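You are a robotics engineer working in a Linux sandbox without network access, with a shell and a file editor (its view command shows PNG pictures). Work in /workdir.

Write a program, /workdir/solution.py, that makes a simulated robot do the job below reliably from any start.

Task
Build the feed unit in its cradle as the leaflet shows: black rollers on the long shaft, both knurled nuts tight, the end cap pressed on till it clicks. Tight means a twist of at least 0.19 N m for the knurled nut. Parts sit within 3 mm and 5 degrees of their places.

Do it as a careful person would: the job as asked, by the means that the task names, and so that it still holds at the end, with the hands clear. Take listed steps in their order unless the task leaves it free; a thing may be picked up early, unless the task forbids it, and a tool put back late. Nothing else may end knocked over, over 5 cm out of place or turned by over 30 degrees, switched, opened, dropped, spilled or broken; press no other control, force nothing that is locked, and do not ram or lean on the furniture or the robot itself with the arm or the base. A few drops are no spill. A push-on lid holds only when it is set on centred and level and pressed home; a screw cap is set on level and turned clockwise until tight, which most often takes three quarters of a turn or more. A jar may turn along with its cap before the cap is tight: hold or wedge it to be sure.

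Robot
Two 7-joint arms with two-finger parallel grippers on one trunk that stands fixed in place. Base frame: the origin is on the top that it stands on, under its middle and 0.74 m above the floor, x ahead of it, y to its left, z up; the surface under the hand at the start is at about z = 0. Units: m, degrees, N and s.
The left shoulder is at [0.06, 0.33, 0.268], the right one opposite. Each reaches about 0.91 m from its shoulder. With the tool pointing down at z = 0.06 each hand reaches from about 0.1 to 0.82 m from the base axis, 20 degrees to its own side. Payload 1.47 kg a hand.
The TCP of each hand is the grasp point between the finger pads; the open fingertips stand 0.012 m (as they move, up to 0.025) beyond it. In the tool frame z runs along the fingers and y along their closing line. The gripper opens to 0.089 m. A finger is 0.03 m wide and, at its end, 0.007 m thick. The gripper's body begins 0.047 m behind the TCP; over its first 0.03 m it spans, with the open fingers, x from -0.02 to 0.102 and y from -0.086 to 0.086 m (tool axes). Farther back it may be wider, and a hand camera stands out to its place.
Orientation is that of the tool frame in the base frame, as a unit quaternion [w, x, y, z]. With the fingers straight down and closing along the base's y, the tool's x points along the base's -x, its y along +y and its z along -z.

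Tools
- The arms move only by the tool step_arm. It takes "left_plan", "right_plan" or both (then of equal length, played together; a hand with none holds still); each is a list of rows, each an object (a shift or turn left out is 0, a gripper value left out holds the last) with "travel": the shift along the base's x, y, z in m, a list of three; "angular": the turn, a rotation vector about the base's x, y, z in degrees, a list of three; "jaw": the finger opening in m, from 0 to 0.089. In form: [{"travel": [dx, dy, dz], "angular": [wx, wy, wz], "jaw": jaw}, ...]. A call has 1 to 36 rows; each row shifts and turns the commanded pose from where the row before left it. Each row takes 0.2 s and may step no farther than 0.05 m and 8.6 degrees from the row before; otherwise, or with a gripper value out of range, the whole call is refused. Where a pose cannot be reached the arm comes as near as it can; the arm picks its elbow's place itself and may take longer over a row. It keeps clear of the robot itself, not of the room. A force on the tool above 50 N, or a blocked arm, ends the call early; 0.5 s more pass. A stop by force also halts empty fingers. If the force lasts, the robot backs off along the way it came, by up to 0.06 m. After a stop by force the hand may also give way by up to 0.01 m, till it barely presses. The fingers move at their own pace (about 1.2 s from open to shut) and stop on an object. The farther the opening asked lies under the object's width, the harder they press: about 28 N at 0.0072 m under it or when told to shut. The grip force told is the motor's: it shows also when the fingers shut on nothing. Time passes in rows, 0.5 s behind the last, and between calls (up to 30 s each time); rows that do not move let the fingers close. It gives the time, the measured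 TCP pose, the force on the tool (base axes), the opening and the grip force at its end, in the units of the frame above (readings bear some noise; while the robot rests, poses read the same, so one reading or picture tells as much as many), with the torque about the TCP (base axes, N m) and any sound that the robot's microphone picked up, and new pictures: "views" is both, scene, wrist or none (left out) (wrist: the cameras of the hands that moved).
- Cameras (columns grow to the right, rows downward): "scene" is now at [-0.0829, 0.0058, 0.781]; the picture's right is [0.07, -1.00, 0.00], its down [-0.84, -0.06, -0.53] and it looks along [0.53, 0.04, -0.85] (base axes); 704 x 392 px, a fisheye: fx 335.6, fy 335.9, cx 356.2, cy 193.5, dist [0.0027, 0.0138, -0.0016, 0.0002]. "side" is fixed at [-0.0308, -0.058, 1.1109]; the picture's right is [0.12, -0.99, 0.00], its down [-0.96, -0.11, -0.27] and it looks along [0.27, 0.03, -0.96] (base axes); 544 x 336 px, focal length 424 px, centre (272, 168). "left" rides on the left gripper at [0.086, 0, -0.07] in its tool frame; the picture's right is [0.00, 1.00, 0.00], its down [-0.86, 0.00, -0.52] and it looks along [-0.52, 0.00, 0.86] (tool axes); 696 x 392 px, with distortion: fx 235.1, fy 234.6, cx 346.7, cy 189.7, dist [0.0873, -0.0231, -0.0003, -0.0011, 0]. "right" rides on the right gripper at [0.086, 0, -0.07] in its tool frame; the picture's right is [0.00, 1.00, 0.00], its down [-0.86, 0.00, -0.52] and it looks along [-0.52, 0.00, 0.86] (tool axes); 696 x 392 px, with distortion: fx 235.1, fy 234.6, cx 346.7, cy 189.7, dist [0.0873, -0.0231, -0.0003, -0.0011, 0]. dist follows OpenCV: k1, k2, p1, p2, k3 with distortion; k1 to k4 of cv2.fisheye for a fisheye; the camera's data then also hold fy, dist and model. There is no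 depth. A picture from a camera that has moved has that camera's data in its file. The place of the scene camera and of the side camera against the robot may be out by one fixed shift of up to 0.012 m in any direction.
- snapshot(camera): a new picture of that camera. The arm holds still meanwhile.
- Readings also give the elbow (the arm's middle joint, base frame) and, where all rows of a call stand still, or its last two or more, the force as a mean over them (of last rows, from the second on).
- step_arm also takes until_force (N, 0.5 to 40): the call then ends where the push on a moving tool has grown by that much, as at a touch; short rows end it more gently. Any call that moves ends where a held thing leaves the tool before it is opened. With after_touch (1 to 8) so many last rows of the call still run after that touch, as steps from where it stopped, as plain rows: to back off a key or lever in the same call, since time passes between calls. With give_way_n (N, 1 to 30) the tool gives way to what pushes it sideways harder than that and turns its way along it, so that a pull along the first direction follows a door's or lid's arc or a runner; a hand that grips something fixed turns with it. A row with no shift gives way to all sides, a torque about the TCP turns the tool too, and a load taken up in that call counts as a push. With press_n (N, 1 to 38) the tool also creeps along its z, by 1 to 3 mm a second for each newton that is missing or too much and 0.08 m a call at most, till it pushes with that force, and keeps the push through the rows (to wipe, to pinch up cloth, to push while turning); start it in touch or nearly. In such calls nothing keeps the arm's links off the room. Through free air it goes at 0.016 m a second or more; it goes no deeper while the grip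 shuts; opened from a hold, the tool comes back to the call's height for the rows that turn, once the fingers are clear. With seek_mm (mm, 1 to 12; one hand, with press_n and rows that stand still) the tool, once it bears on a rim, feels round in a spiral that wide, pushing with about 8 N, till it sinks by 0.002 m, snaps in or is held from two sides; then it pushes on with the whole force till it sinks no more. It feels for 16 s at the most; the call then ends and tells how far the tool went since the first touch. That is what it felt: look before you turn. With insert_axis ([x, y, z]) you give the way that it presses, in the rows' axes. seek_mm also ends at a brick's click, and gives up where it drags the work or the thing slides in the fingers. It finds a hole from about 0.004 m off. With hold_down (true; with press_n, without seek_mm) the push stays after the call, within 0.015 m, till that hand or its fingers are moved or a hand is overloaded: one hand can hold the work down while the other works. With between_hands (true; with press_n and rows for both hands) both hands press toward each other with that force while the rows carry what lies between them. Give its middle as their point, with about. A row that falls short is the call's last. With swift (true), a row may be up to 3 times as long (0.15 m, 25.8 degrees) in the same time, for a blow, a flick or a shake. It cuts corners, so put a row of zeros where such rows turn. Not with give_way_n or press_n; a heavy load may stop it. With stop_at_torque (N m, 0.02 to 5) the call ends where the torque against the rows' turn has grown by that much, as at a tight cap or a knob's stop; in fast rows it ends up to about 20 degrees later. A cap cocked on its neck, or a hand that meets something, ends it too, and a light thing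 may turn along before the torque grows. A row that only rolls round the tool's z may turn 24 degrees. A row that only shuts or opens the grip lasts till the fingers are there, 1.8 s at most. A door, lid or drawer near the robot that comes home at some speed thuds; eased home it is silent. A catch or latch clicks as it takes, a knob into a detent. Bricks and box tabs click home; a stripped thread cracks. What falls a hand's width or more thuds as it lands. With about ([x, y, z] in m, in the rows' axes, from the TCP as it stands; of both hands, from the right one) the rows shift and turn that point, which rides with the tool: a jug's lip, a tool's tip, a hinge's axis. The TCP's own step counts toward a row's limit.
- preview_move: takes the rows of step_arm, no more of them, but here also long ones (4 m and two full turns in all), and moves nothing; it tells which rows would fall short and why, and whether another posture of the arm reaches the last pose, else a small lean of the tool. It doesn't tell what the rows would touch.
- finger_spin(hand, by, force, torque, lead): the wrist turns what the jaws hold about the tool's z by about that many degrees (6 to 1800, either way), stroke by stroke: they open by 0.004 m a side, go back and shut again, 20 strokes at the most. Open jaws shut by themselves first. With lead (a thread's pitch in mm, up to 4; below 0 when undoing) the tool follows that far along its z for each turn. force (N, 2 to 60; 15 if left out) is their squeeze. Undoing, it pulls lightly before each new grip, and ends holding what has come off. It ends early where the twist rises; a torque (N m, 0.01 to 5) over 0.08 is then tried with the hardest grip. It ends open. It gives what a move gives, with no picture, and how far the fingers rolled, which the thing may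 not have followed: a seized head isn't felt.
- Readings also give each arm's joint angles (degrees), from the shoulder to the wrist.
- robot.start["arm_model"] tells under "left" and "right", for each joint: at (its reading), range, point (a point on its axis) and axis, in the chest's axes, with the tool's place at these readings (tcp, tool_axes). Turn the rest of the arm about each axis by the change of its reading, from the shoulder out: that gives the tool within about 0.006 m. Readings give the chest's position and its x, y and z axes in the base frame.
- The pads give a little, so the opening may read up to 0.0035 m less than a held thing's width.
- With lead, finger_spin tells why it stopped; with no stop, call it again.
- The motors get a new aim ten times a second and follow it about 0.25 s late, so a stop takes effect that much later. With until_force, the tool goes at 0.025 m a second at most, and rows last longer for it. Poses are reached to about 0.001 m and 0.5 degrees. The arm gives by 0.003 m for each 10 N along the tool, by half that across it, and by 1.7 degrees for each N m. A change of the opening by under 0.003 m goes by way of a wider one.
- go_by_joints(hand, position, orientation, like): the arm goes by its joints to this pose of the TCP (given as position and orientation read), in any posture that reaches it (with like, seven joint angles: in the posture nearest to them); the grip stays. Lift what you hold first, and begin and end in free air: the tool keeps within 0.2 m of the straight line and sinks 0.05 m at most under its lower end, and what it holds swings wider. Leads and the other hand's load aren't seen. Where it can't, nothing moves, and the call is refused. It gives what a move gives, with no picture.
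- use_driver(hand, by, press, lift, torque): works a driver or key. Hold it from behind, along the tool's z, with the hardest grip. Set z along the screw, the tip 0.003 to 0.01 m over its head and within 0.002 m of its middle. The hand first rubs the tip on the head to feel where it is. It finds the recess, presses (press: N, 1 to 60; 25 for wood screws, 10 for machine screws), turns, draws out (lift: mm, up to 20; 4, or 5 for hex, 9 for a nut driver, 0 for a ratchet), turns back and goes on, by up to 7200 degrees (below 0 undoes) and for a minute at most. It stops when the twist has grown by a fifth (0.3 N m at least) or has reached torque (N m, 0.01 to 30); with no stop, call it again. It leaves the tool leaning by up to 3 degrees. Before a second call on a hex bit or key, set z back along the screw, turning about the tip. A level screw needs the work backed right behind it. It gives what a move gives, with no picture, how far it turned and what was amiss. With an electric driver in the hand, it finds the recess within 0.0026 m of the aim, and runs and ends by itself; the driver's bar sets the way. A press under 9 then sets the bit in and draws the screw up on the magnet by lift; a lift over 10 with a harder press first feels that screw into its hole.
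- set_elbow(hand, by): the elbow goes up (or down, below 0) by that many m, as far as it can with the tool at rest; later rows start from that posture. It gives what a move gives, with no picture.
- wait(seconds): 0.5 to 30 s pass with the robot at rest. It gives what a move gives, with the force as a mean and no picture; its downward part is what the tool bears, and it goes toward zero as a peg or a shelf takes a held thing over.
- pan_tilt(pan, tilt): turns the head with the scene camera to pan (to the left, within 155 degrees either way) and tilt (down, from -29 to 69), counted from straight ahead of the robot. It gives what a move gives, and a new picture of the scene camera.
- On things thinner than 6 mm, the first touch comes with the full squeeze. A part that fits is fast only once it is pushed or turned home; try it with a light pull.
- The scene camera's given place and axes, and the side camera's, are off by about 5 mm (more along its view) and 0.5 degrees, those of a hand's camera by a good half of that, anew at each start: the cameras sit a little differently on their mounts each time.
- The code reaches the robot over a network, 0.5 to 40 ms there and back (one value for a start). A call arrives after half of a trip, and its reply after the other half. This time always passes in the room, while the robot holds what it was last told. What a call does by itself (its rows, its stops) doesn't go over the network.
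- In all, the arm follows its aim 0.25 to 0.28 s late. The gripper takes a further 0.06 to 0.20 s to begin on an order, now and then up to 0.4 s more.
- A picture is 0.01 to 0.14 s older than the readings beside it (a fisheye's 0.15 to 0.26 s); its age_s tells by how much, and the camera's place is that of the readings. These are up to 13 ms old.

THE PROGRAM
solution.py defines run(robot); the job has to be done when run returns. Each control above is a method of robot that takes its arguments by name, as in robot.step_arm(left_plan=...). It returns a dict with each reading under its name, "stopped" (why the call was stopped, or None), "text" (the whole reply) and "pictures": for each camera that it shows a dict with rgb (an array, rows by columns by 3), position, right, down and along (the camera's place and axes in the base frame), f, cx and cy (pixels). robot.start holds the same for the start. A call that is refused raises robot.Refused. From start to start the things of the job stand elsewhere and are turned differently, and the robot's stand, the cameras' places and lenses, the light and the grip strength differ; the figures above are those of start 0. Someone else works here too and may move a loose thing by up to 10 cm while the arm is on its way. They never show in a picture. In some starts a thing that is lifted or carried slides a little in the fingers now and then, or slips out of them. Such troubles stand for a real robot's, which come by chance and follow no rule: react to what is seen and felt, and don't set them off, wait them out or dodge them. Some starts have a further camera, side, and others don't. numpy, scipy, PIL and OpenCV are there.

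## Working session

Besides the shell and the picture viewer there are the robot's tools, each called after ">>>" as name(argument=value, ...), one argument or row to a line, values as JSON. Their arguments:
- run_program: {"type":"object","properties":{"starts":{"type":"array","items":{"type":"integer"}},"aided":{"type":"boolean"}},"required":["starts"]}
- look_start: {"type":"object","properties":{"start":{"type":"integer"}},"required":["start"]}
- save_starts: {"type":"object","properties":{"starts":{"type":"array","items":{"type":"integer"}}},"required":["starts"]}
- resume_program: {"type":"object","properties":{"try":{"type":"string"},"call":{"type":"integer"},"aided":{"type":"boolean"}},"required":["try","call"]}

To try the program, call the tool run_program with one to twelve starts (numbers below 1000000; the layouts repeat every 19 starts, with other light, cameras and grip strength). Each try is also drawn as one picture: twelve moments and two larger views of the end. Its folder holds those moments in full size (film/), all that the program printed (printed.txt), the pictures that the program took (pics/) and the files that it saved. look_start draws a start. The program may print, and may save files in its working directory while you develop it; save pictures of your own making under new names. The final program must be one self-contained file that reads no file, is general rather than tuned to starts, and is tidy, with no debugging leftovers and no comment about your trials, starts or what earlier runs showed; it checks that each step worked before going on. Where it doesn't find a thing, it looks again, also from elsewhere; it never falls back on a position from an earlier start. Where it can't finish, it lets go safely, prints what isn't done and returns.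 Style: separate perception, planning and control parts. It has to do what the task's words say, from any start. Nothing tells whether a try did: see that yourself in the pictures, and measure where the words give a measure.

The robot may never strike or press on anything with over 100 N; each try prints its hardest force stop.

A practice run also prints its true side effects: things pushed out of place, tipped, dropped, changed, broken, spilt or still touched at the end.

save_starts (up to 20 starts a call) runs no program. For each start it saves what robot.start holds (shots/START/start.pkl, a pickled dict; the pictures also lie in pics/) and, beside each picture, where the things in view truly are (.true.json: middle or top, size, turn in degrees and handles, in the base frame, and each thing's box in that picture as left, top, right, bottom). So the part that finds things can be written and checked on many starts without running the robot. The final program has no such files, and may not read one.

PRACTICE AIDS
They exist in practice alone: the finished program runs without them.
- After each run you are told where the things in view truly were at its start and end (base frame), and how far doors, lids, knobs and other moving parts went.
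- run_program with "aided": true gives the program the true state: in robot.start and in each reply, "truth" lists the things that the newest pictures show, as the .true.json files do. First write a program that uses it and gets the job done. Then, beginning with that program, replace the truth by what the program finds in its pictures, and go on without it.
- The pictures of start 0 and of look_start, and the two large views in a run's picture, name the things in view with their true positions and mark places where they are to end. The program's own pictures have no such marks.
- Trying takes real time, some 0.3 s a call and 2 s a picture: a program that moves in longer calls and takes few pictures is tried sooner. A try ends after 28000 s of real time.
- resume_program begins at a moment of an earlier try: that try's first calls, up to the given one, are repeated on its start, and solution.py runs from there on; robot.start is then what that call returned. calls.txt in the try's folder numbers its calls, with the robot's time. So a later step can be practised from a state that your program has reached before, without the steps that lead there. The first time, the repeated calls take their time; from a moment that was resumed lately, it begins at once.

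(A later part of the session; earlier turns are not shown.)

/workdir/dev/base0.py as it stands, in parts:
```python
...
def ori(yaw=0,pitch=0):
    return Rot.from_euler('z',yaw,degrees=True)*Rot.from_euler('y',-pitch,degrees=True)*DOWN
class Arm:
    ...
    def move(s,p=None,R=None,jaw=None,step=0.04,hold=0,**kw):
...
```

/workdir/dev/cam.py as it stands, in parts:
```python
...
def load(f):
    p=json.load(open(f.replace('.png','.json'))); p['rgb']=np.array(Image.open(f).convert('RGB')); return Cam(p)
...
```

>>> run_program(
  starts=[0],
  aided=true,
)

```text
start 0: the program ran to its end; ended at 24 s after 22 calls; force stops 0; side effects: none; picture: runs/002_start0/film.png
truly, at the start (base frame, m): lower frame middle [0.474, 0.236, 0.054], turned -87.0 degrees; top plate middle [0.466, -0.138, 0.005], turned -88.0 degrees; flanged bush middle [0.247, 0.241, 0.009], turned 103.0 degrees; flanged bush middle [0.129, 0.006, 0.009], turned -19.0 degrees; flanged bush middle [0.189, 0.032, 0.009], turned 157.0 degrees; flanged bush middle [0.238, -0.087, 0.009], turned 41.0 degrees; long drive shaft middle [0.392, 0.274, 0.068], turned -90.0 degrees; short idler shaft middle [0.392, 0.226, 0.056], turned -90.0 degrees; spacer sleeve middle [0.252, -0.271, 0.006], turned -40.0 degrees; rubber roller middle [0.167, -0.089, 0.01], turned -126.0 degrees; spacer sleeve middle [0.396, -0.123, 0.006], turned -153.0 degrees; rubber roller middle [0.189, -0.293, 0.01], turned -40.0 degrees; spacer sleeve middle [0.345, -0.281, 0.006], turned -91.0 degrees; nylon roller middle [0.426, 0.073, 0.01], turned -117.0 degrees; spacer sleeve middle [0.401, -0.345, 0.006], turned -88.0 degrees; nylon roller middle [0.487, 0.005, 0.01], turned -79.0 degrees
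truly, at the end (base frame, m): lower frame middle [0.474, 0.236, 0.054], turned -87.0 degrees; top plate middle [0.466, -0.138, 0.005], turned -88.0 degrees; flanged bush middle [0.247, 0.241, 0.009], turned 103.0 degrees; flanged bush middle [0.129, 0.006, 0.009], turned -19.0 degrees; flanged bush middle [0.189, 0.032, 0.009], turned 157.0 degrees; flanged bush middle [0.238, -0.087, 0.009], turned 41.0 degrees; long drive shaft middle [0.392, 0.274, 0.068], turned -90.0 degrees; short idler shaft middle [0.392, 0.226, 0.056], turned -90.0 degrees; spacer sleeve middle [0.252, -0.271, 0.006], turned -40.0 degrees; rubber roller middle [0.167, -0.089, 0.01], turned -126.0 degrees; spacer sleeve middle [0.396, -0.123, 0.006], turned -153.0 degrees; rubber roller middle [0.189, -0.293, 0.01], turned -40.0 degrees; spacer sleeve middle [0.345, -0.281, 0.006], turned -91.0 degrees; nylon roller middle [0.426, 0.073, 0.01], turned -117.0 degrees; spacer sleeve middle [0.401, -0.345, 0.006], turned -88.0 degrees; nylon roller middle [0.487, 0.005, 0.01], turned -79.0 degrees
005, 0.01], "size": [0.03, 0.03, 0.02], "yaw": -79.0, "tilt": 0, "foot_top_z": [0.0, 0.02]}]
left to [ 0.2 -0.1  0.1] err [-0.3  0.9 -0.5] None [28.7, 10.4, 43.6, 130.8, -10.7, 42.1, -100.2] [-0.3, -0.4, -0.7] 0.0887 23.5
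[{"name": "lower frame", "centre": [0.474, 0.236, 0.054], "size": [0.15, 0.044, 0.108], "yaw": -87.0, "tilt": 0, "foot_top_z": [0.0, 0.108]}, {"name": "top plate", "centre": [0.466, -0.138, 0.005], "size": [0.15, 0.044, 0.01], "yaw": -88.0, "tilt": 0, "foot_top_z": [0.0, 0.01]}, {"name": "flanged bush", "centre": [0.247, 0.241, 0.009], "size": [0.02, 0.02, 0.018], "yaw": 103.0, "tilt": 0, "foot_top_z": [0.0, 0.018]}, {"name": "flanged bush", "centre": [0.129, 0.006, 0.009], "size": [0.02, 0.02, 0.018], "yaw": -19.0, "tilt": 0, "foot_top_z": [0.0, 0.018]}, {"name": "flanged bush", "centre": [0.189, 0.032, 0.009], "size": [0.02, 0.02, 0.018], "yaw": 157.0, "tilt": 0, "foot_top_z": [0.0, 0.018]}, {"name": "flanged bush", "centre": [0.238, -0.087, 0.009], "size": [0.02, 0.02, 0.018], "yaw": 41.0, "tilt": 0, "foot_top_z": [0.0, 0.018]}, {"name": "long drive shaft", "centre": [0.392, 0.274, 0.068], "size": [0.01, 0.01, 0.126], "yaw": -90.0, "tilt": 0, "foot_top_z": [0.005, 0.132]}, {"name": "short idler shaft", "centre": [0.392, 0.226, 0.056], "size": [0.01, 0.01, 0.102], "yaw": -90.0, "tilt": 0, "foot_top_z": [0.005, 0.107]}, {"name": "spacer sleeve", "centre": [0.252, -0.271, 0.006], "size": [0.017, 0.017, 0.012], "yaw": -40.0, "tilt": 0, "foot_top_z": [0.0, 0.012]}, {"name": "rubber roller", "centre": [0.167, -0.089, 0.01], "size": [0.03, 0.03, 0.02], "yaw": -126.0, "tilt": 0, "foot_top_z": [0.0, 0.02]}, {"name": "spacer sleeve", "centre": [0.396, -0.123, 0.006], "size": [0.017, 0.017, 0.012], "yaw": -153.0, "tilt": 0, "foot_top_z": [0.0, 0.012]}, {"name": "rubber roller", "centre": [0.189, -0.293, 0.01], "size": [0.03, 0.03, 0.02], "yaw": -40.0, "tilt": 0, "foot_top_z": [0.0, 0.02]}, {"name": "spacer sleeve", "centre": [0.345, -0.281, 0.006], "size": [0.017, 0.017, 0.012],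 "yaw": -91.0, "tilt": 0, "foot_top_z": [0.0, 0.012]}, {"name": "nylon roller", "centre": [0.426, 0.073, 0.01], "size": [0.03, 0.03, 0.02], "yaw": -117.0, "tilt": 0, "foot_top_z": [0.0, 0.02]}, {"name": "spacer sleeve", "centre": [0.401, -0.345, 0.006], "size": [0.017, 0.017, 0.012], "yaw": -88.0, "tilt": 0, "foot_top_z": [0.0, 0.012]}, {"name": "nylon roller", "centre": [0.487, 0.005, 0.01], "size": [0.03, 0.03, 0.02], "yaw": -79.0, "tilt": 0, "foot_top_z": [0.0, 0.02]}]
```

```bash
cd /workdir; ls -R runs/002_start0; cut -c1-300 runs/002_start0/printed.txt; cat runs/002_start0/calls.txt | cut -c1-200
```

```text
runs/002_start0:
calls.txt
film
film.png
pics
printed.txt
solution.py

runs/002_start0/film:
00_0s.png
01_0s.png
02_6s.png
03_6s.png
04_12s.png
05_12s.png
06_17s.png
07_17s.png
08_24s.png
09_24s.png
10_24s.png
11_24s.png

runs/002_start0/pics:
000_left.json
000_left.png
000_right.json
000_right.png
000_scene.json
000_scene.png
000_side.json
000_side.png
003_left.json
003_left.png
006_left.json
006_left.png
008_left.json
008_left.png
010_left.json
010_left.png
013_left.json
013_left.png
015_left.json
015_left.png
019_left.json
019_left.png
021_left.json
021_left.png
023_left.json
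023_left.png
026_left.json
026_left.png
[{"name": "lower frame", "centre": [0.474, 0.236, 0.054], "size": [0.15, 0.044, 0.108], "yaw": -87.0, "tilt": 0, "foot_top_z": [0.0, 0.108]}, {"name": "top plate", "centre": [0.466, -0.138, 0.005], "size": [0.15, 0.044, 0.01], "yaw": -88.0, "tilt": 0, "foot_top_z": [0.0, 0.01]}, {"name": "flanged bu
left to [0.36 0.05 0.3 ] err [-1.1  0.1 -0.7] None [30.7, -31.7, 21.2, 142.9, -22.1, 46.2, -116.3] [0.7, 0.9, 0.3] 0.0887 1.8
clock: 1.8
left_position: [0.3589, 0.0501, 0.2993]
left_orientation: [0.302, 0.0, 0.953, 0.001]
left_wrist_force: [0.7, 0.9, 0.3]
left_moment: [-0.02, -0.03, 0.03]
left_gripper_width: 0.0887
left_gripper_force: 0.1
left_joint angles: [30.7, -31.7, 21.2, 142.9, -22.1, 46.2, -116.3]
left_elbow: [-0.0449, 0.3714, 0.5439]
right_position: [0.2688, -0.6716, 0.278]
right_orientation: [0.0, 0.0, 1.0, 0.0]
right_wrist_force: [-0.1, -0.5, 0.3]
right_moment: [0.01, -0.02, 0.03]
right_gripper_width: 0.0888
right_gripper_force: 0.1
right_joint angles: [-81.2, -15.9, 20.2, 124.0, 5.7, 71.1, 116.4]
right_elbow: [0.0721, -0.2927, 0.5603]
left joints allow a turn about the tool's z of: [70.0, -330.0]
chest position: [0.0, -0.0, 0.2681]
chest axes: [[1.0, 0.0, 0.0], [0.0, 1.0, 0.0], [0.0, 0.0, 1.0]]
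head pan, tilt: [4.3, 57.8]
left to [0.54 0.14 0.27] err [-0.3 -0.2  0.1] None [20.3, -11.0, 3.9, 134.2, -29.3, 27.3, -132.9] [-0.4, 0.1, -0.2] 0.0887 4.0
left to [0.54 0.   0.27] err [-2.5 -0.8  2.3] None [26.0, 3.4, 14.5, 116.1, -38.0, 38.8, -114.1] [1.1, -0.8, 0.1] 0.0887 5.7
left to [ 0.54 -0.14  0.27] err [-0.6  3.2 -0.6] None [36.7, 23.7, 18.2, 89.4, -44.5, 53.3, -105.0] [-0.2, 0.0, 0.7] 0.0887 7.4
left to [0.51 0.14 0.17] err [0.4 0.4 1.3] None [16.0, -5.0, 5.9, 143.3, -54.6, 14.7, -107.8] [-0.2, -0.5, 0.3] 0.0887 10.0
left to [0.51 0.   0.17] err [-1.8  1.   2.1] None [25.2, 8.3, 15.6, 125.7, -55.3, 29.6, -94.6] [0.0, 0.3, -0.2] 0.0887 11.7
left to [ 0.51 -0.14  0.17] err [-2.  -1.  -0.7] None [36.6, 27.4, 19.6, 99.4, -55.4, 45.5, -90.2] [-0.2, 0.2, -0.6] 0.0887 13.5
taken
left to [ 0.4  -0.14  0.25] err [0.3 0.3 0. ] None [26.7, 24.1, 34.6, 86.2, -14.0, 73.8, -117.2] [-0.8, 1.2, -0.5] 0.0887 15.0
left to [ 0.33 -0.03  0.1 ] err [ 0.9 -1.   2.2] None [17.6, 8.9, 35.8, 130.8, -7.7, 42.3, -121.3] [0.1, -0.3, -0.8] 0.0887 16.9
[{"name": "lower frame", "centre": [0.474, 0.236, 0.054], "size": [0.15, 0.044, 0.108], "yaw": -87.0, "tilt": 0, "foot_top_z": [0.0, 0.108]}, {"name": "top plate", "centre": [0.466, -0.138, 0.005], "size": [0.15, 0.044, 0.01], "yaw": -88.0, "tilt": 0, "foot_top_z": [0.0, 0.01]}, {"name": "flanged bu
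left to [0.29 0.16 0.1 ] err [-1.7 -0.4 -1.7] None [15.9, -25.7, 23.2, 163.5, 15.0, 41.3, -154.5] [-0.3, 0.0, -0.5] 0.0887 18.9
[{"name": "lower frame", "centre": [0.474, 0.236, 0.054], "size": [0.15, 0.044, 0.108], "yaw": -87.0, "tilt": 0, "foot_top_z": [0.0, 0.108]}, {"name": "top plate", "centre": [0.466, -0.138, 0.005], "size": [0.15, 0.044, 0.01], "yaw": -88.0, "tilt": 0, "foot_top_z": [0.0, 0.01]}, {"name": "flanged bu
left to [ 0.3 -0.2  0.1] err [0.5 2.1 1.2] None [36.8, 33.7, 34.2, 98.7, -22.5, 54.6, -100.3] [0.1, -0.6, 0.1] 0.0887 21.8
[{"name": "lower frame", "centre": [0.474, 0.236, 0.054], "size": [0.15, 0.044, 0.108], "yaw": -87.0, "tilt": 0, "foot_top_z": [0.0, 0.108]}, {"name": "top plate", "centre": [0.466, -0.138, 0.005], "size": [0.15, 0.044, 0.01], "yaw": -88.0, "tilt": 0, "foot_top_z": [0.0, 0.01]}, {"name": "flanged bu
left to [ 0.2 -0.1  0.1] err [-0.3  0.9 -0.5] None [28.7, 10.4, 43.6, 130.8, -10.7, 42.1, -100.2] [-0.3, -0.4, -0.7] 0.0887 23.5
[{"name": "lower frame", "centre": [0.474, 0.236, 0.054], "size": [0.15, 0.044, 0.108], "yaw": -87.0, "tilt": 0, "foot_top_z": [0.0, 0.108]}, {"name": "top plate", "centre": [0.466, -0.138, 0.005], "size": [0.15, 0.044, 0.01], "yaw": -88.0, "tilt": 0, "foot_top_z": [0.0, 0.01]}, {"name": "flanged bu
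1 1.8 s step_arm
2 4.0 s step_arm
3 4.0 s snapshot
4 5.7 s step_arm
5 5.7 s snapshot
6 7.4 s step_arm
7 7.4 s snapshot
8 10.0 s step_arm
9 10.0 s snapshot
10 11.7 s step_arm
11 11.7 s snapshot
12 13.5 s step_arm
13 13.5 s snapshot
14 15.0 s step_arm
15 16.9 s step_arm
16 16.9 s snapshot
17 18.9 s step_arm
18 18.9 s snapshot
19 21.8 s step_arm
20 21.8 s snapshot
21 23.5 s step_arm
22 23.5 s snapshot
```

View /workdir/runs/002_start0/film.png

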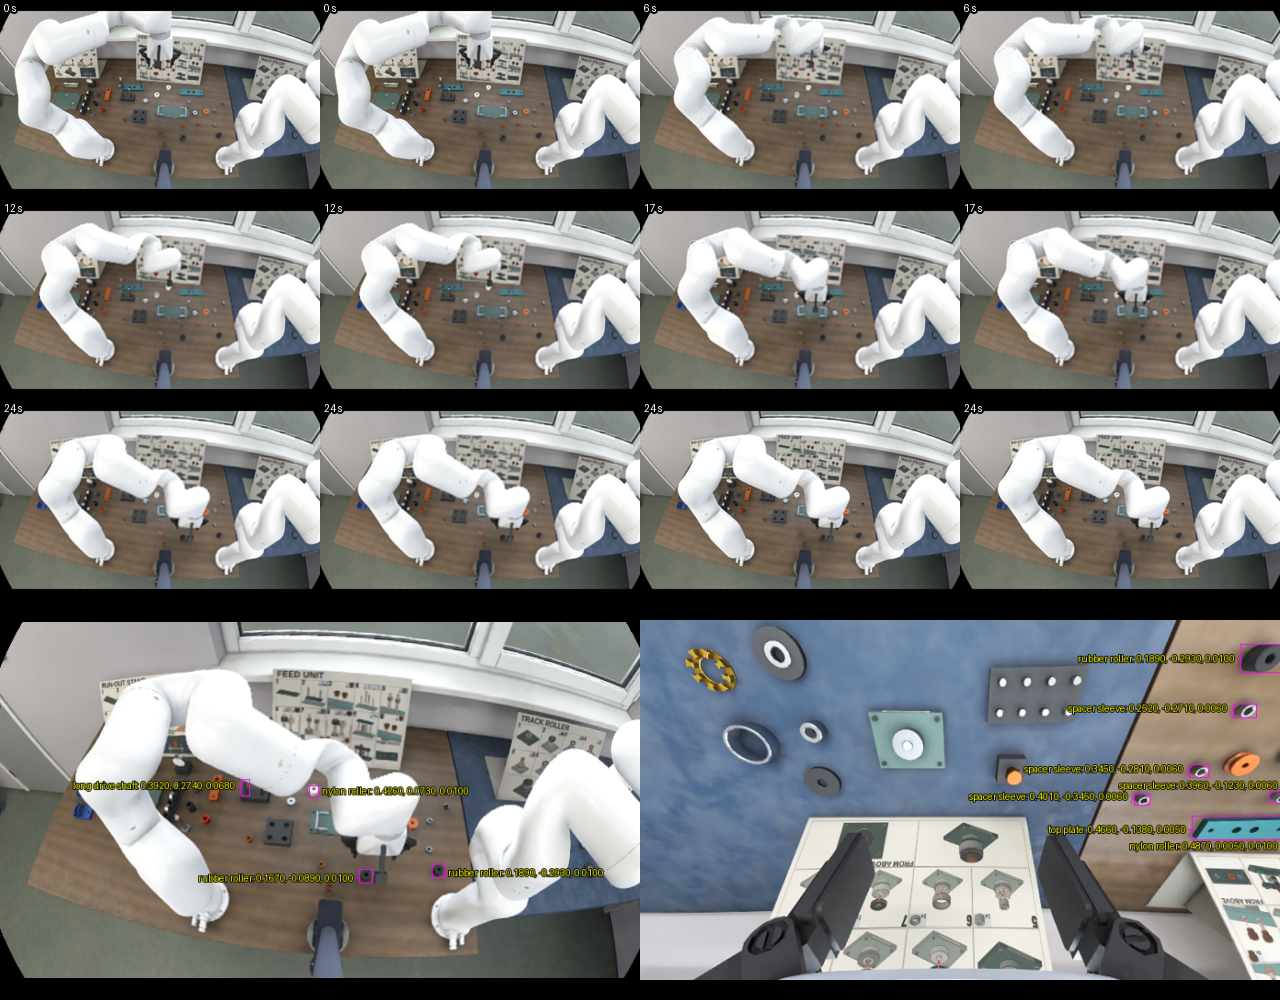

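```bash
cd /workdir; cat > dev/mont.py <<'E'
import sys
from PIL import Image
def mont(files,out,cols=2,scale=1,rot=False):
    ims=[Image.open(f).convert('RGB') for f in files]
    if rot: ims=[i.rotate(180) for i in ims]
    ims=[i.resize((int(i.width*scale),int(i.height*scale)),Image.LANCZOS) for i in ims]
    w=max(i.width for i in ims);h=max(i.height for i in ims)
    W=Image.new('RGB',(w*cols,h*((len(ims)+cols-1)//cols)))
    for k,i in enumerate(ims): W.paste(i,(k%cols*w,k//cols*h))
    W.save(out)
if __name__=='__main__':
    mont(sys.argv[5:],sys.argv[1],int(sys.argv[2]),float(sys.argv[3]),int(sys.argv[4]))
E
P=runs/002_start0/pics; python3 dev/mont.py /tmp/a.png 2 1 1 $P/{003,010,006,013,008,015}_left.png;  python3 dev/mont.py /tmp/b.png 2 1.3 1 $P/{019,021,023,026}_left.png
```

```text
(no output)
```

View /tmp/a.png

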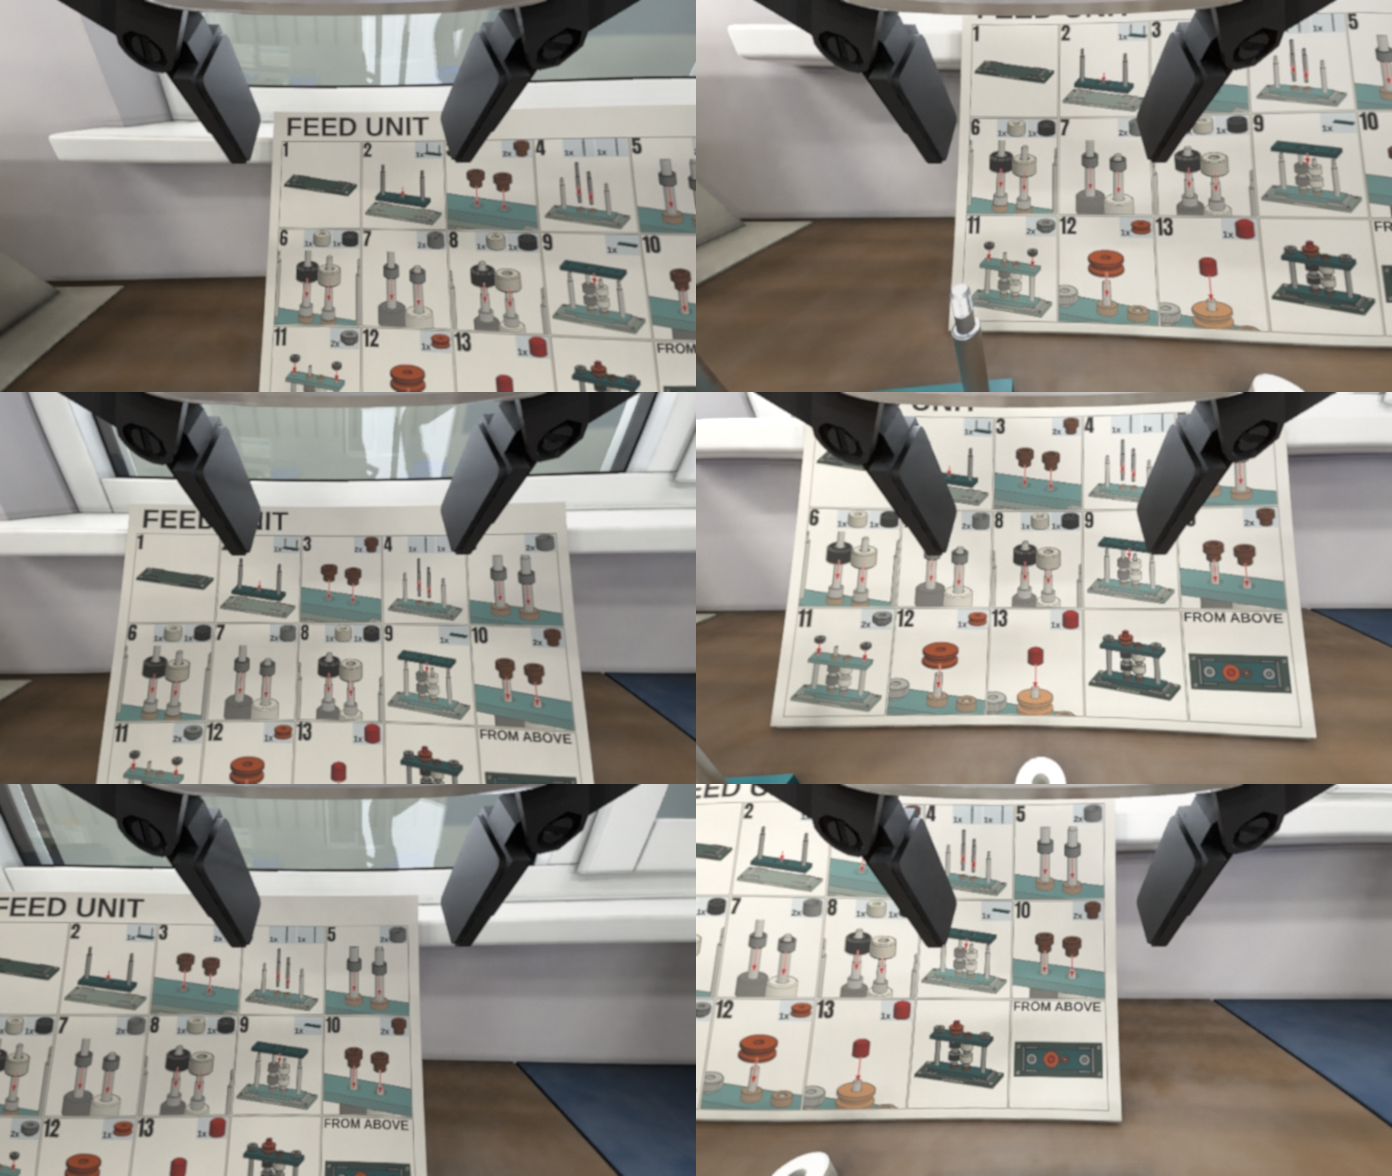

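View /tmp/b.png

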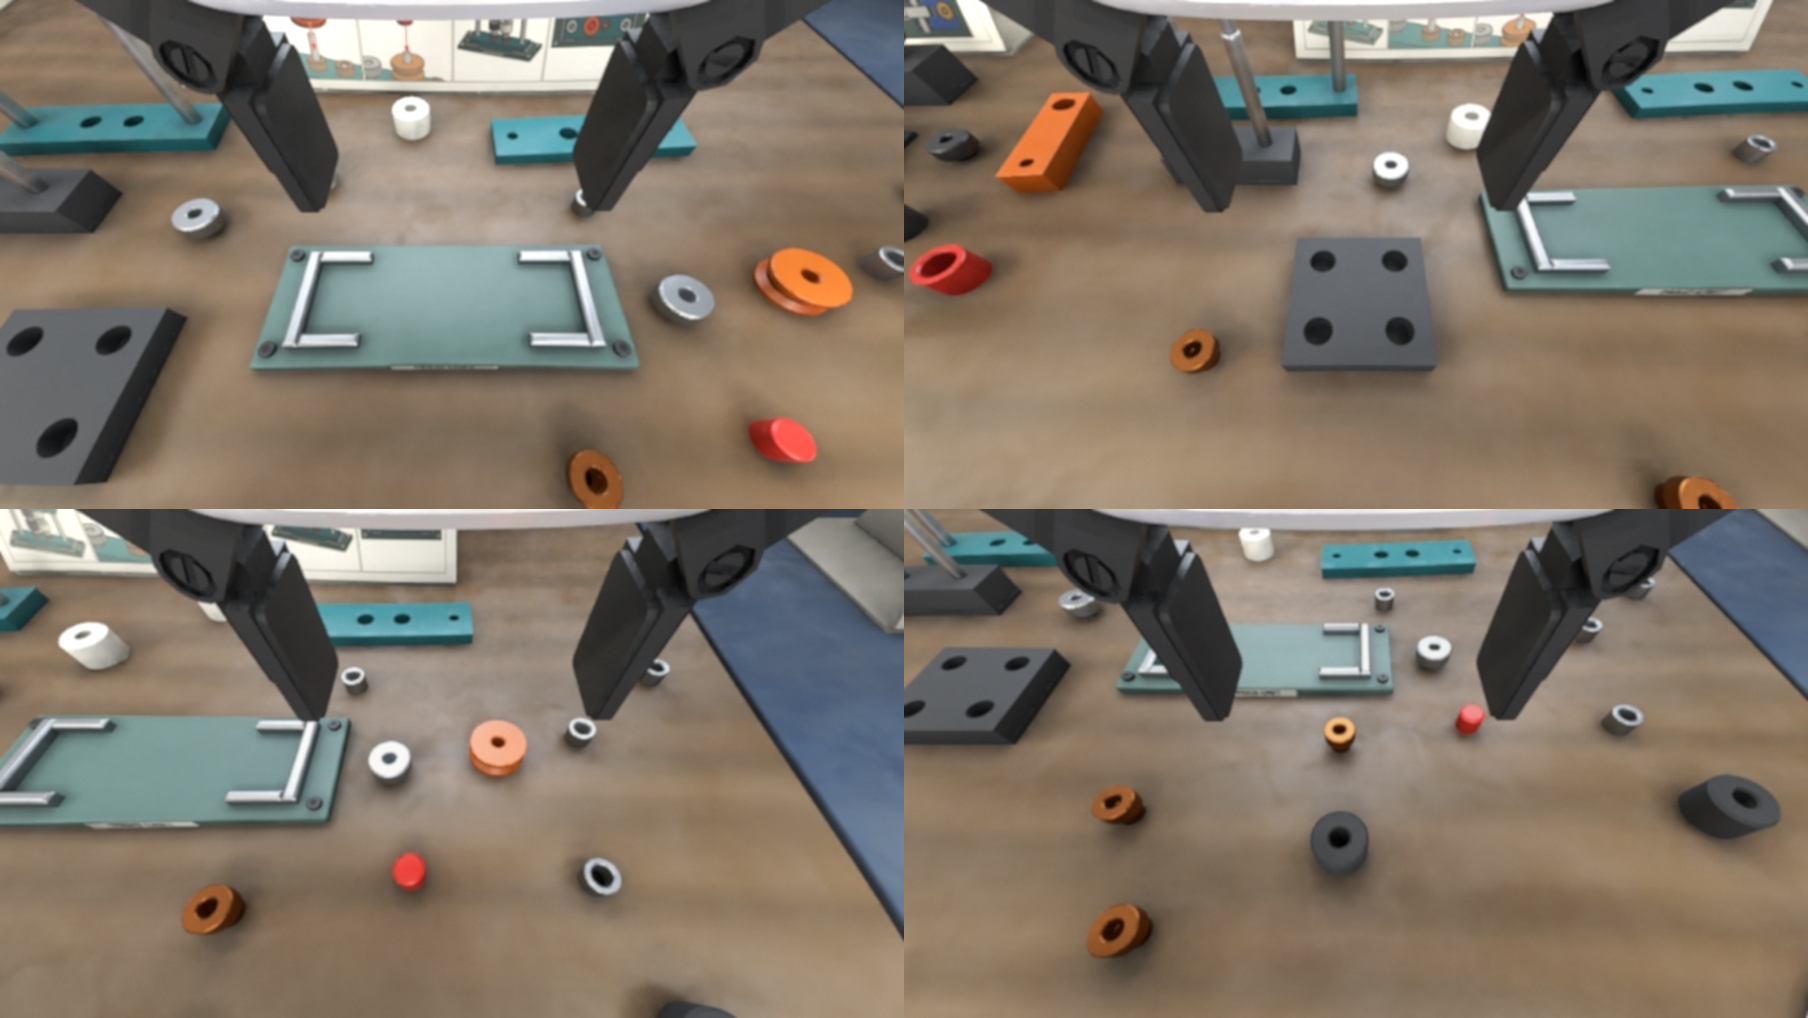

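```bash
cd /workdir; cat dev/base0.py > solution.py; cat >> solution.py <<'E'
def run(robot):
    L=Arm(robot,'left'); log=[]
    def snap(tag):
        w=robot.wait(seconds=0.5)
        r=robot.snapshot(camera='left'); log.append((tag,{k:v for k,v in w.items() if k not in('text','truth')},r['pictures']['left']))
        print('   after wait',np.round((np.array(w['left_position'])-L.p)*1000,1),w['left_orientation'],[k for k in r])
    L.move([0.33,-0.03,0.16])
    for i in range(3):
        w=robot.wait(seconds=0.5); print(w['left_position'],w['left_orientation'])
    for d in ([.0005,0,0],)*4+([-.0005,0,0],)*4+([0,.0005,0],)*4+([0,-.0005,0],)*4:
        L.move(L.p+d)
    for yaw in (0,-60,-120,-180,-240):
        L.move([0.32,-0.03,0.16],ori(yaw)); snap('cr')
    L.move(R=ori(-120))
    L.move([0.466,-0.138,0.16],ori(0)); L.move([0.466,-0.138,0.06]); snap('plate')
    L.move(R=ori(-90)); snap('plate')
    L.move([0.466,-0.138,0.2],ori(0));
    L.move([0.474,0.236,0.2]); snap('frame')
    L.move([0.474,0.236,0.16],ori(-90)); snap('frame')
    L.move([0.474,0.236,0.16],ori(-180)); snap('frame')
    L.move([0.392,0.25,0.17],ori(-90)); snap('shaft')
    L.move([0.392,0.25,0.17],ori(0)); snap('shaft')
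    L.move([0.345,0.25,0.16],ori(0,10)); snap('shaft')
    L.move([0.3,0.0,0.17],ori(0,0))
    for p in ([0.238,-0.087],[0.167,-0.089],[0.252,-0.271],[0.255,-0.175],[0.325,-0.165],[0.335,-0.225],[0.426,0.073]):
        L.move([*p,0.08],ori(0,0)); 
        L.move([*p,0.04],ori(0,0)); snap('top')
        L.move([p[0],p[1],0.045],ori(-60,32)); snap('side')
    L.move([0.45,0.0,0.2],ori(0,35))
    L.move([0.57,-0.12,0.13],ori(0,35)); snap('leaf')
    L.move([0.45,0.0,0.2],ori(0,35))
    pickle.dump(log,open('log.pkl','wb'))
E
```

```text
(no output)
```

>>> run_program(
  starts=[0],
  aided=true,
)

```text
start 0: the program ran to its end; ended at 126 s after 117 calls; force stops 0; side effects: none; picture: runs/003_start0/film.png
truly, at the start (base frame, m): lower frame middle [0.474, 0.236, 0.054], turned -87.0 degrees; top plate middle [0.466, -0.138, 0.005], turned -88.0 degrees; flanged bush middle [0.247, 0.241, 0.009], turned 103.0 degrees; flanged bush middle [0.129, 0.006, 0.009], turned -19.0 degrees; flanged bush middle [0.189, 0.032, 0.009], turned 157.0 degrees; flanged bush middle [0.238, -0.087, 0.009], turned 41.0 degrees; long drive shaft middle [0.392, 0.274, 0.068], turned -90.0 degrees; short idler shaft middle [0.392, 0.226, 0.056], turned -90.0 degrees; spacer sleeve middle [0.252, -0.271, 0.006], turned -40.0 degrees; rubber roller middle [0.167, -0.089, 0.01], turned -126.0 degrees; spacer sleeve middle [0.396, -0.123, 0.006], turned -153.0 degrees; rubber roller middle [0.189, -0.293, 0.01], turned -40.0 degrees; spacer sleeve middle [0.345, -0.281, 0.006], turned -91.0 degrees; nylon roller middle [0.426, 0.073, 0.01], turned -117.0 degrees; spacer sleeve middle [0.401, -0.345, 0.006], turned -88.0 degrees; nylon roller middle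 [0.487, 0.005, 0.01], turned -79.0 degrees
truly, at the end (base frame, m): lower frame middle [0.474, 0.236, 0.054], turned -87.0 degrees; top plate middle [0.466, -0.138, 0.005], turned -88.0 degrees; flanged bush middle [0.247, 0.241, 0.009], turned 103.0 degrees; flanged bush middle [0.129, 0.006, 0.009], turned -19.0 degrees; flanged bush middle [0.189, 0.032, 0.009], turned 157.0 degrees; flanged bush middle [0.238, -0.087, 0.009], turned 41.0 degrees; long drive shaft middle [0.392, 0.274, 0.068], turned -90.0 degrees; short idler shaft middle [0.392, 0.226, 0.056], turned -90.0 degrees; spacer sleeve middle [0.252, -0.271, 0.006], turned -40.0 degrees; rubber roller middle [0.167, -0.089, 0.01], turned -126.0 degrees; spacer sleeve middle [0.396, -0.123, 0.006], turned -153.0 degrees; rubber roller middle [0.189, -0.293, 0.01], turned -40.0 degrees; spacer sleeve middle [0.345, -0.281, 0.006], turned -91.0 degrees; nylon roller middle [0.426, 0.073, 0.01], turned -117.0 degrees; spacer sleeve middle [0.401, -0.345, 0.006], turned -88.0 degrees; nylon roller middle [0.487, 0.005, 0.01], turned -79.0 degrees
8.6, -108.7, 46.7, 37.3] [-0.5, -0.3, -0.1] 0.0887 96.8
   after wait [-0.7  1.   3.9] [-0.033, -0.603, 0.751, -0.268] ['stopped', 'text', 'taken', 'truth', 'pictures']
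left to [ 0.325 -0.165  0.08 ] err [0.6 0.4 4.9] None [5.7, 61.0, 75.8, 99.8, -61.4, 73.2, 54.4] [-0.4, -0.2, -0.6] 0.0887 100.1
left to [ 0.325 -0.165  0.04 ] err [-0.1  0.1  4.7] None [6.8, 64.6, 72.7, 100.4, -65.5, 70.3, 55.8] [-0.2, 0.7, 0.6] 0.0887 100.9
   after wait [0.3 0.8 4.3] [-0.001, 0.93, -0.366, -0.009] ['stopped', 'text', 'taken', 'truth', 'pictures']
left to [ 0.325 -0.165  0.045] err [-0.1  1.2  4.1] None [-7.7, 59.3, 71.2, 124.4, -106.8, 41.9, 26.4] [-0.5, 0.6, 0.1] 0.0887 104.2
   after wait [-0.3  0.9  4.1] [-0.037, -0.601, 0.752, -0.267] ['stopped', 'text', 'taken', 'truth', 'pictures']
left to [ 0.335 -0.225  0.08 ] err [0.  0.3 4.2] None [19.1, 65.3, 71.7, 82.6, -61.5, 77.5, 51.3] [-0.2, -0.4, 0.4] 0.0887 107.5
left to [ 0.335 -0.225  0.04 ] err [-0.9  0.4  5.6] None [19.3, 68.7, 69.8, 83.6, -64.6, 74.5, 52.3] [-0.6, -0.2, 0.5] 0.0887 108.3
   after wait [-0.2  1.6  4.8] [-0.004, 0.93, -0.366, -0.009] ['stopped', 'text', 'taken', 'truth', 'pictures']
left to [ 0.335 -0.225  0.045] err [0.  0.8 4.9] None [3.5, 62.6, 68.3, 112.0, -102.4, 43.8, 22.7] [0.3, -0.7, -0.2] 0.0887 111.6
   after wait [0.  0.8 4.9] [-0.034, -0.602, 0.752, -0.266] ['stopped', 'text', 'taken', 'truth', 'pictures']
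left to [0.426 0.073 0.08 ] err [0.7 0.4 4.1] None [-41.4, 50.6, 83.7, 126.9, -58.3, 63.9, 32.5] [-0.3, 0.3, 0.5] 0.0887 115.0
left to [0.426 0.073 0.04 ] err [ 0.9 -1.4  4.5] None [-37.5, 53.3, 77.5, 126.9, -63.5, 60.8, 34.9] [-0.7, -0.5, -0.3] 0.0887 115.7
   after wait [ 0.9 -0.4  4.6] [-0.002, 0.931, -0.366, -0.009] ['stopped', 'text', 'taken', 'truth', 'pictures']
left to [0.426 0.073 0.045] err [-0.3  0.4  6.6] None [-58.6, 59.2, 75.3, 144.0, -102.8, 29.2, -7.9] [0.0, -1.3, -0.7] 0.0887 119.0
   after wait [-0.1  0.5  6.4] [-0.034, -0.602, 0.752, -0.267] ['stopped', 'text', 'taken', 'truth', 'pictures']
left to [0.45 0.   0.2 ] err [1.6 0.7 6.4] None [-39.0, 38.8, 99.6, 128.1, -79.4, 67.7, 55.3] [0.1, -0.1, 0.3] 0.0887 122.2
left to [ 0.57 -0.12  0.13] err [-0.1 -0.4  7. ] None [2.0, 55.1, 66.4, 91.6, -89.9, 68.1, 50.4] [0.0, 0.5, -0.4] 0.0887 123.8
   after wait [-0.1 -0.2  7.2] [-0.111, 0.89, -0.347, 0.274] ['stopped', 'text', 'taken', 'truth', 'pictures']
left to [0.45 0.   0.2 ] err [0.6 2.7 5.5] None [-40.7, 36.9, 99.9, 129.1, -78.9, 65.2, 55.6] [0.4, 0.4, -0.3] 0.0887 126.4
```

```bash
cd /workdir; sed -e "s/\['stopped.*//" runs/003_start0/printed.txt | cut -c1-170 | head -52
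```

```text
left to [ 0.33 -0.03  0.16] err [-1.4  0.7 -0.2] None [38.0, 1.0, 15.3, 127.7, -0.4, 51.5, -126.5] [0.7, -0.2, -0.4] 0.0887 1.6
[0.3287, -0.0289, 0.1599] [0.0, 0.0, 1.0, 0.0]
[0.3287, -0.029, 0.1599] [0.0, 0.0, 1.0, 0.0]
[0.3287, -0.029, 0.1599] [0.0, 0.0, 1.0, 0.0]
left to [ 0.3305 -0.03    0.16  ] err [-0.7  0.1 -0.1] None [37.9, 1.1, 15.3, 127.6, -0.4, 51.4, -126.6] [-1.8, 0.2, 0.0] 0.0887 5.3
left to [ 0.331 -0.03   0.16 ] err [-0.6  0.2 -0.1] None [37.9, 1.2, 15.3, 127.5, -0.4, 51.4, -126.7] [-0.3, 0.5, -0.8] 0.0887 6.2
left to [ 0.3315 -0.03    0.16  ] err [-0.6  0.4  0.7] None [37.8, 1.1, 15.2, 127.4, -0.4, 51.5, -126.7] [-0.7, 0.7, -0.2] 0.0887 6.9
left to [ 0.332 -0.03   0.16 ] err [-1.1  0.4  0.7] None [37.8, 1.1, 15.2, 127.4, -0.4, 51.5, -126.7] [0.4, 0.8, -0.3] 0.0887 7.6
left to [ 0.3315 -0.03    0.16  ] err [-0.6  0.4  0.6] None [37.8, 1.1, 15.2, 127.4, -0.4, 51.5, -126.7] [-0.3, 0.2, 0.4] 0.0887 8.3
left to [ 0.331 -0.03   0.16 ] err [-1.2  0.  -0.6] None [37.9, 1.2, 15.3, 127.6, -0.4, 51.3, -126.6] [0.8, 0.7, -0.7] 0.0887 9.1
left to [ 0.3305 -0.03    0.16  ] err [-0.6 -0.1 -0.4] None [37.9, 1.2, 15.3, 127.6, -0.4, 51.3, -126.6] [0.5, -0.3, 0.0] 0.0887 9.8
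left to [ 0.33 -0.03  0.16] err [-0.1 -0.1 -0.4] None [37.9, 1.2, 15.3, 127.6, -0.4, 51.3, -126.6] [-0.1, -0.9, 0.5] 0.0887 10.5
left to [ 0.33   -0.0295  0.16  ] err [-0.1 -0.6 -0.4] None [37.9, 1.2, 15.3, 127.6, -0.4, 51.3, -126.6] [-0.6, -0.2, -0.5] 0.0887 11.2
left to [ 0.33  -0.029  0.16 ] err [ 0.1  0.1 -0.6] None [37.8, 1.0, 15.3, 127.7, -0.3, 51.3, -126.7] [-0.3, -0.6, -0.4] 0.0887 12.0
left to [ 0.33   -0.0285  0.16  ] err [ 0.  -0.5 -0.6] None [37.8, 1.0, 15.3, 127.7, -0.3, 51.3, -126.7] [0.1, -0.3, -0.8] 0.0887 12.7
left to [ 0.33  -0.028  0.16 ] err [0.  0.2 0.7] None [37.8, 0.7, 15.2, 127.9, -0.3, 51.4, -126.8] [-0.2, 0.3, -0.8] 0.0887 13.4
left to [ 0.33   -0.0285  0.16  ] err [-1.2 -0.6 -0.4] None [37.9, 0.9, 15.3, 127.9, -0.3, 51.3, -126.6] [-0.1, 0.4, 0.6] 0.0887 14.1
left to [ 0.33  -0.029  0.16 ] err [0.1 0.1 0.4] None [37.8, 0.9, 15.3, 127.7, -0.3, 51.4, -126.7] [0.7, 0.7, 0.2] 0.0887 14.9
left to [ 0.33   -0.0295  0.16  ] err [-0.1 -0.6  0.3] None [37.9, 1.1, 15.3, 127.5, -0.4, 51.4, -126.6] [-0.1, 0.6, 0.3] 0.0887 15.6
left to [ 0.33 -0.03  0.16] err [-1.1 -1.2  0.4] None [38.0, 1.1, 15.4, 127.5, -0.4, 51.4, -126.4] [0.5, 0.2, -0.3] 0.0887 16.3
left to [ 0.32 -0.03  0.16] err [-0.1  0.  -0.3] None [38.3, 0.0, 15.9, 128.8, 0.0, 51.2, -125.8] [-0.6, 0.5, 0.3] 0.0887 17.0
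   after wait [ 0.2  0.  -0.1] [0.0, 0.0, 1.0, 0.0] 
left to [ 0.32 -0.03  0.16] err [ 0.   0.3 -0.1] None [-32.5, 24.8, 91.9, 127.3, -29.9, 57.5, -163.2] [-0.2, -0.2, -0.1] 0.0887 21.5
   after wait [0.2 0.7 0. ] [-0.001, 0.501, 0.866, 0.001] 
left to [ 0.32 -0.03  0.16] err [1.2 0.  2.3] stopped in row 8 (left hand): the arm was blocked; the commanded pose is now the measured one [-12.5, 103.2, 118.8, 121.6, -
   after wait [0.  0.5 0.2] [0.005, 0.781, 0.624, -0.008] 
left to [ 0.32 -0.03  0.16] err [1.2 0.5 2.5] None [-12.5, 103.1, 118.8, 121.7, -86.4, 120.1, -176.1] [-0.5, 0.2, 0.3] 0.0887 26.3
   after wait [1.2 0.5 2.5] [0.005, 0.781, 0.624, -0.008] 
left to [ 0.32 -0.03  0.16] err [1.2 0.5 2.5] None [-12.5, 103.1, 118.8, 121.7, -86.4, 120.1, -176.1] [1.0, 0.6, -0.1] 0.0887 28.0
   after wait [1.2 0.5 2.5] [0.005, 0.781, 0.624, -0.008] 
left to [ 0.32 -0.03  0.16] err [1.2 0.2 1.6] None [-14.8, 95.2, 114.3, 121.3, -82.4, 114.3, -55.8] [0.4, -0.9, 0.5] 0.0887 32.6
left to [ 0.466 -0.138  0.16 ] err [-0.7 -0.1  2.1] None [6.2, 85.6, 107.1, 76.3, -89.1, 108.5, 40.6] [0.5, 0.2, -0.1] 0.0887 36.1
left to [ 0.466 -0.138  0.06 ] err [ 1.7 -1.1  2.9] None [3.3, 94.0, 101.0, 81.5, -95.2, 100.9, 41.0] [-0.1, 0.0, -0.5] 0.0887 37.2
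   after wait [ 1.3 -0.8  2.8] [-0.002, 0.93, -0.366, -0.008] 
left to [ 0.466 -0.138  0.06 ] err [ 0.8 -0.7  2.4] None [2.5, 92.1, 98.6, 82.8, -93.9, 99.0, -48.1] [0.3, -0.2, 0.7] 0.0887 41.2
   after wait [ 1.3 -0.4  1.9] [0.008, -0.4, 0.916, 0.004] 
left to [ 0.466 -0.138  0.2  ] err [ 0.2 -0.6  3.2] None [7.6, 80.2, 107.0, 71.9, -84.7, 109.6, 39.2] [-1.0, 0.1, 0.4] 0.0887 45.1
left to [0.474 0.236 0.2  ] err [0.  1.6 2.3] None [-53.4, 97.6, 122.6, 120.3, -78.8, 122.5, 25.1] [-0.3, -0.7, -1.0] 0.0887 47.6
   after wait [0.2 1.7 2.1] [-0.001, 0.931, -0.365, -0.009] 
left to [0.474 0.236 0.16 ] err [0.3 0.  2.3] None [-57.3, 99.6, 116.9, 125.3, -83.0, 117.7, -65.7] [-0.6, -0.1, -0.2] 0.0887 51.7
   after wait [0.4 0.  2.3] [0.006, -0.4, 0.917, 0.003] 
left to [0.474 0.236 0.16 ] err [-0.4  0.6  3.1] None [-58.0, 100.7, 117.3, 125.9, -83.0, 117.3, -156.0] [-0.6, 0.4, 0.2] 0.0887 55.7
   after wait [-0.5  0.5  3. ] [0.009, 0.365, 0.931, -0.004] 
left to [0.392 0.25  0.17 ] err [1.  1.  2.5] None [-71.5, 92.6, 118.0, 140.1, -70.5, 110.1, -61.3] [0.0, -0.3, -0.7] 0.0887 59.6
   after wait [0.9 1.  2.2] [0.009, -0.401, 0.916, 0.004] 
left to [0.392 0.25  0.17 ] err [0.4 0.3 2.6] None [-77.4, 79.7, 115.0, 140.0, -63.7, 98.4, 23.8] [-0.9, 0.1, -0.4] 0.0887 63.5
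   after wait [0.4 0.3 2.5] [-0.003, 0.931, -0.366, -0.008] 
left to [0.345 0.25  0.16 ] err [ 1.  -0.6  0.9] None [-87.5, 85.8, 120.9, 156.8, -68.9, 95.3, 28.7] [-0.1, -0.3, -0.2] 0.0887 65.5
   after wait [ 0.7 -0.4  1.2] [-0.034, 0.928, -0.363, 0.073] 
left to [0.3  0.   0.17] err [-1.3 -0.7  2.1] None [-32.6, 61.4, 105.4, 129.1, -57.7, 83.7, 55.3] [-0.1, 0.1, 1.0] 0.0887 68.4
left to [ 0.238 -0.087  0.08 ] err [ 1.7 -1.8  2.6] None [-8.8, 61.1, 87.0, 124.3, -66.0, 72.3, 67.7] [0.7, -0.3, 0.8] 0.0887 69.8
left to [ 0.238 -0.087  0.04 ] err [ 1.3 -0.4  2.2] None [-7.1, 63.4, 81.6, 125.3, -71.0, 68.8, 69.2] [0.0, -0.7, 0.4] 0.0887 70.5
```

```bash
cd /workdir; ls runs/003_start0 runs/003_start0/pics | grep -v json | tr '\n' ' '; python3 - <<'E'
import pickle,numpy as np
from PIL import Image
log=pickle.load(open('/workdir/runs/003_start0/log.pkl','rb'))
print([(i,l[0]) for i,l in enumerate(log)]); print(log[0][1])
for i,l in enumerate(log): Image.fromarray(l[2]['rgb']).save(f'/tmp/l{i}.png')
E
python3 dev/mont.py /tmp/a.png 2 1.2 1 /tmp/l{5,8,9,10,11,12}.png
python3 - <<'E'
from PIL import Image
W=Image.new('RGB',(1750,500))
for k in range(14):
    im=Image.open(f'/tmp/l{13+k}.png').rotate(180)
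    cy=170 if k%2==0 else 225
    W.paste(im.crop((349-62,cy-62,349+63,cy+63)).resize((250,250),Image.LANCZOS),(k//2*250,k%2*250))
W.save('/tmp/b.png')
E
```

```text
runs/003_start0: calls.txt film film.png log.pkl pics printed.txt solution.py  runs/003_start0/pics: 000_left.png 000_right.png 000_scene.png 000_side.png 026_left.png 030_left.png 033_left.png 037_left.png 040_left.png 047_left.png 050_left.png 055_left.png 059_left.png 062_left.png 066_left.png 069_left.png 073_left.png 079_left.png 082_left.png 087_left.png 091_left.png 095_left.png 099_left.png 104_left.png 107_left.png 112_left.png 115_left.png 120_left.png 123_left.png 128_left.png 131_left.png 136_left.png [(0, 'cr'), (1, 'cr'), (2, 'cr'), (3, 'cr'), (4, 'cr'), (5, 'plate'), (6, 'plate'), (7, 'frame'), (8, 'frame'), (9, 'frame'), (10, 'shaft'), (11, 'shaft'), (12, 'shaft'), (13, 'top'), (14, 'side'), (15, 'top'), (16, 'side'), (17, 'top'), (18, 'side'), (19, 'top'), (20, 'side'), (21, 'top'), (22, 'side'), (23, 'top'), (24, 'side'), (25, 'top'), (26, 'side'), (27, 'leaf')]
{'stopped': None, 'clock': 18.0, 'left_position': [0.3202, -0.03, 0.1599], 'left_orientation': [0.0, 0.0, 1.0, 0.0], 'left_wrist_force': [0.8, -0.1, -1.1], 'left_mean force': [0.07, 0.01, 0.15], 'left_moment': [0.03, 0.02, -0.02], 'left_gripper_width': 0.0887, 'left_gripper_force': 0.0, 'left_joint angles': [38.3, 0.0, 15.8, 128.7, 0.0, 51.2, -125.8], 'left_elbow': [0.0912, 0.2881, 0.5631], 'right_position': [0.2688, -0.6717, 0.278], 'right_orientation': [0.0, 0.0, 1.0, 0.0], 'right_wrist_force': [0.4, -0.2, 0.8], 'right_mean force': [0.02, -0.04, -0.03], 'right_moment': [0.01, -0.02, -0.03], 'right_gripper_width': 0.0888, 'right_gripper_force': 0.0, 'right_joint angles': [-81.2, -15.9, 20.2, 124.0, 5.7, 71.1, 116.5], 'right_elbow':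 [0.0721, -0.2927, 0.5603], 'chest position': [0.0, -0.0, 0.2681], 'chest axes': [[1.0, 0.0, 0.0], [0.0, 1.0, 0.0], [0.0, 0.0, 1.0]], 'head pan, tilt': [4.3, 57.8], 'pictures': {}}
```

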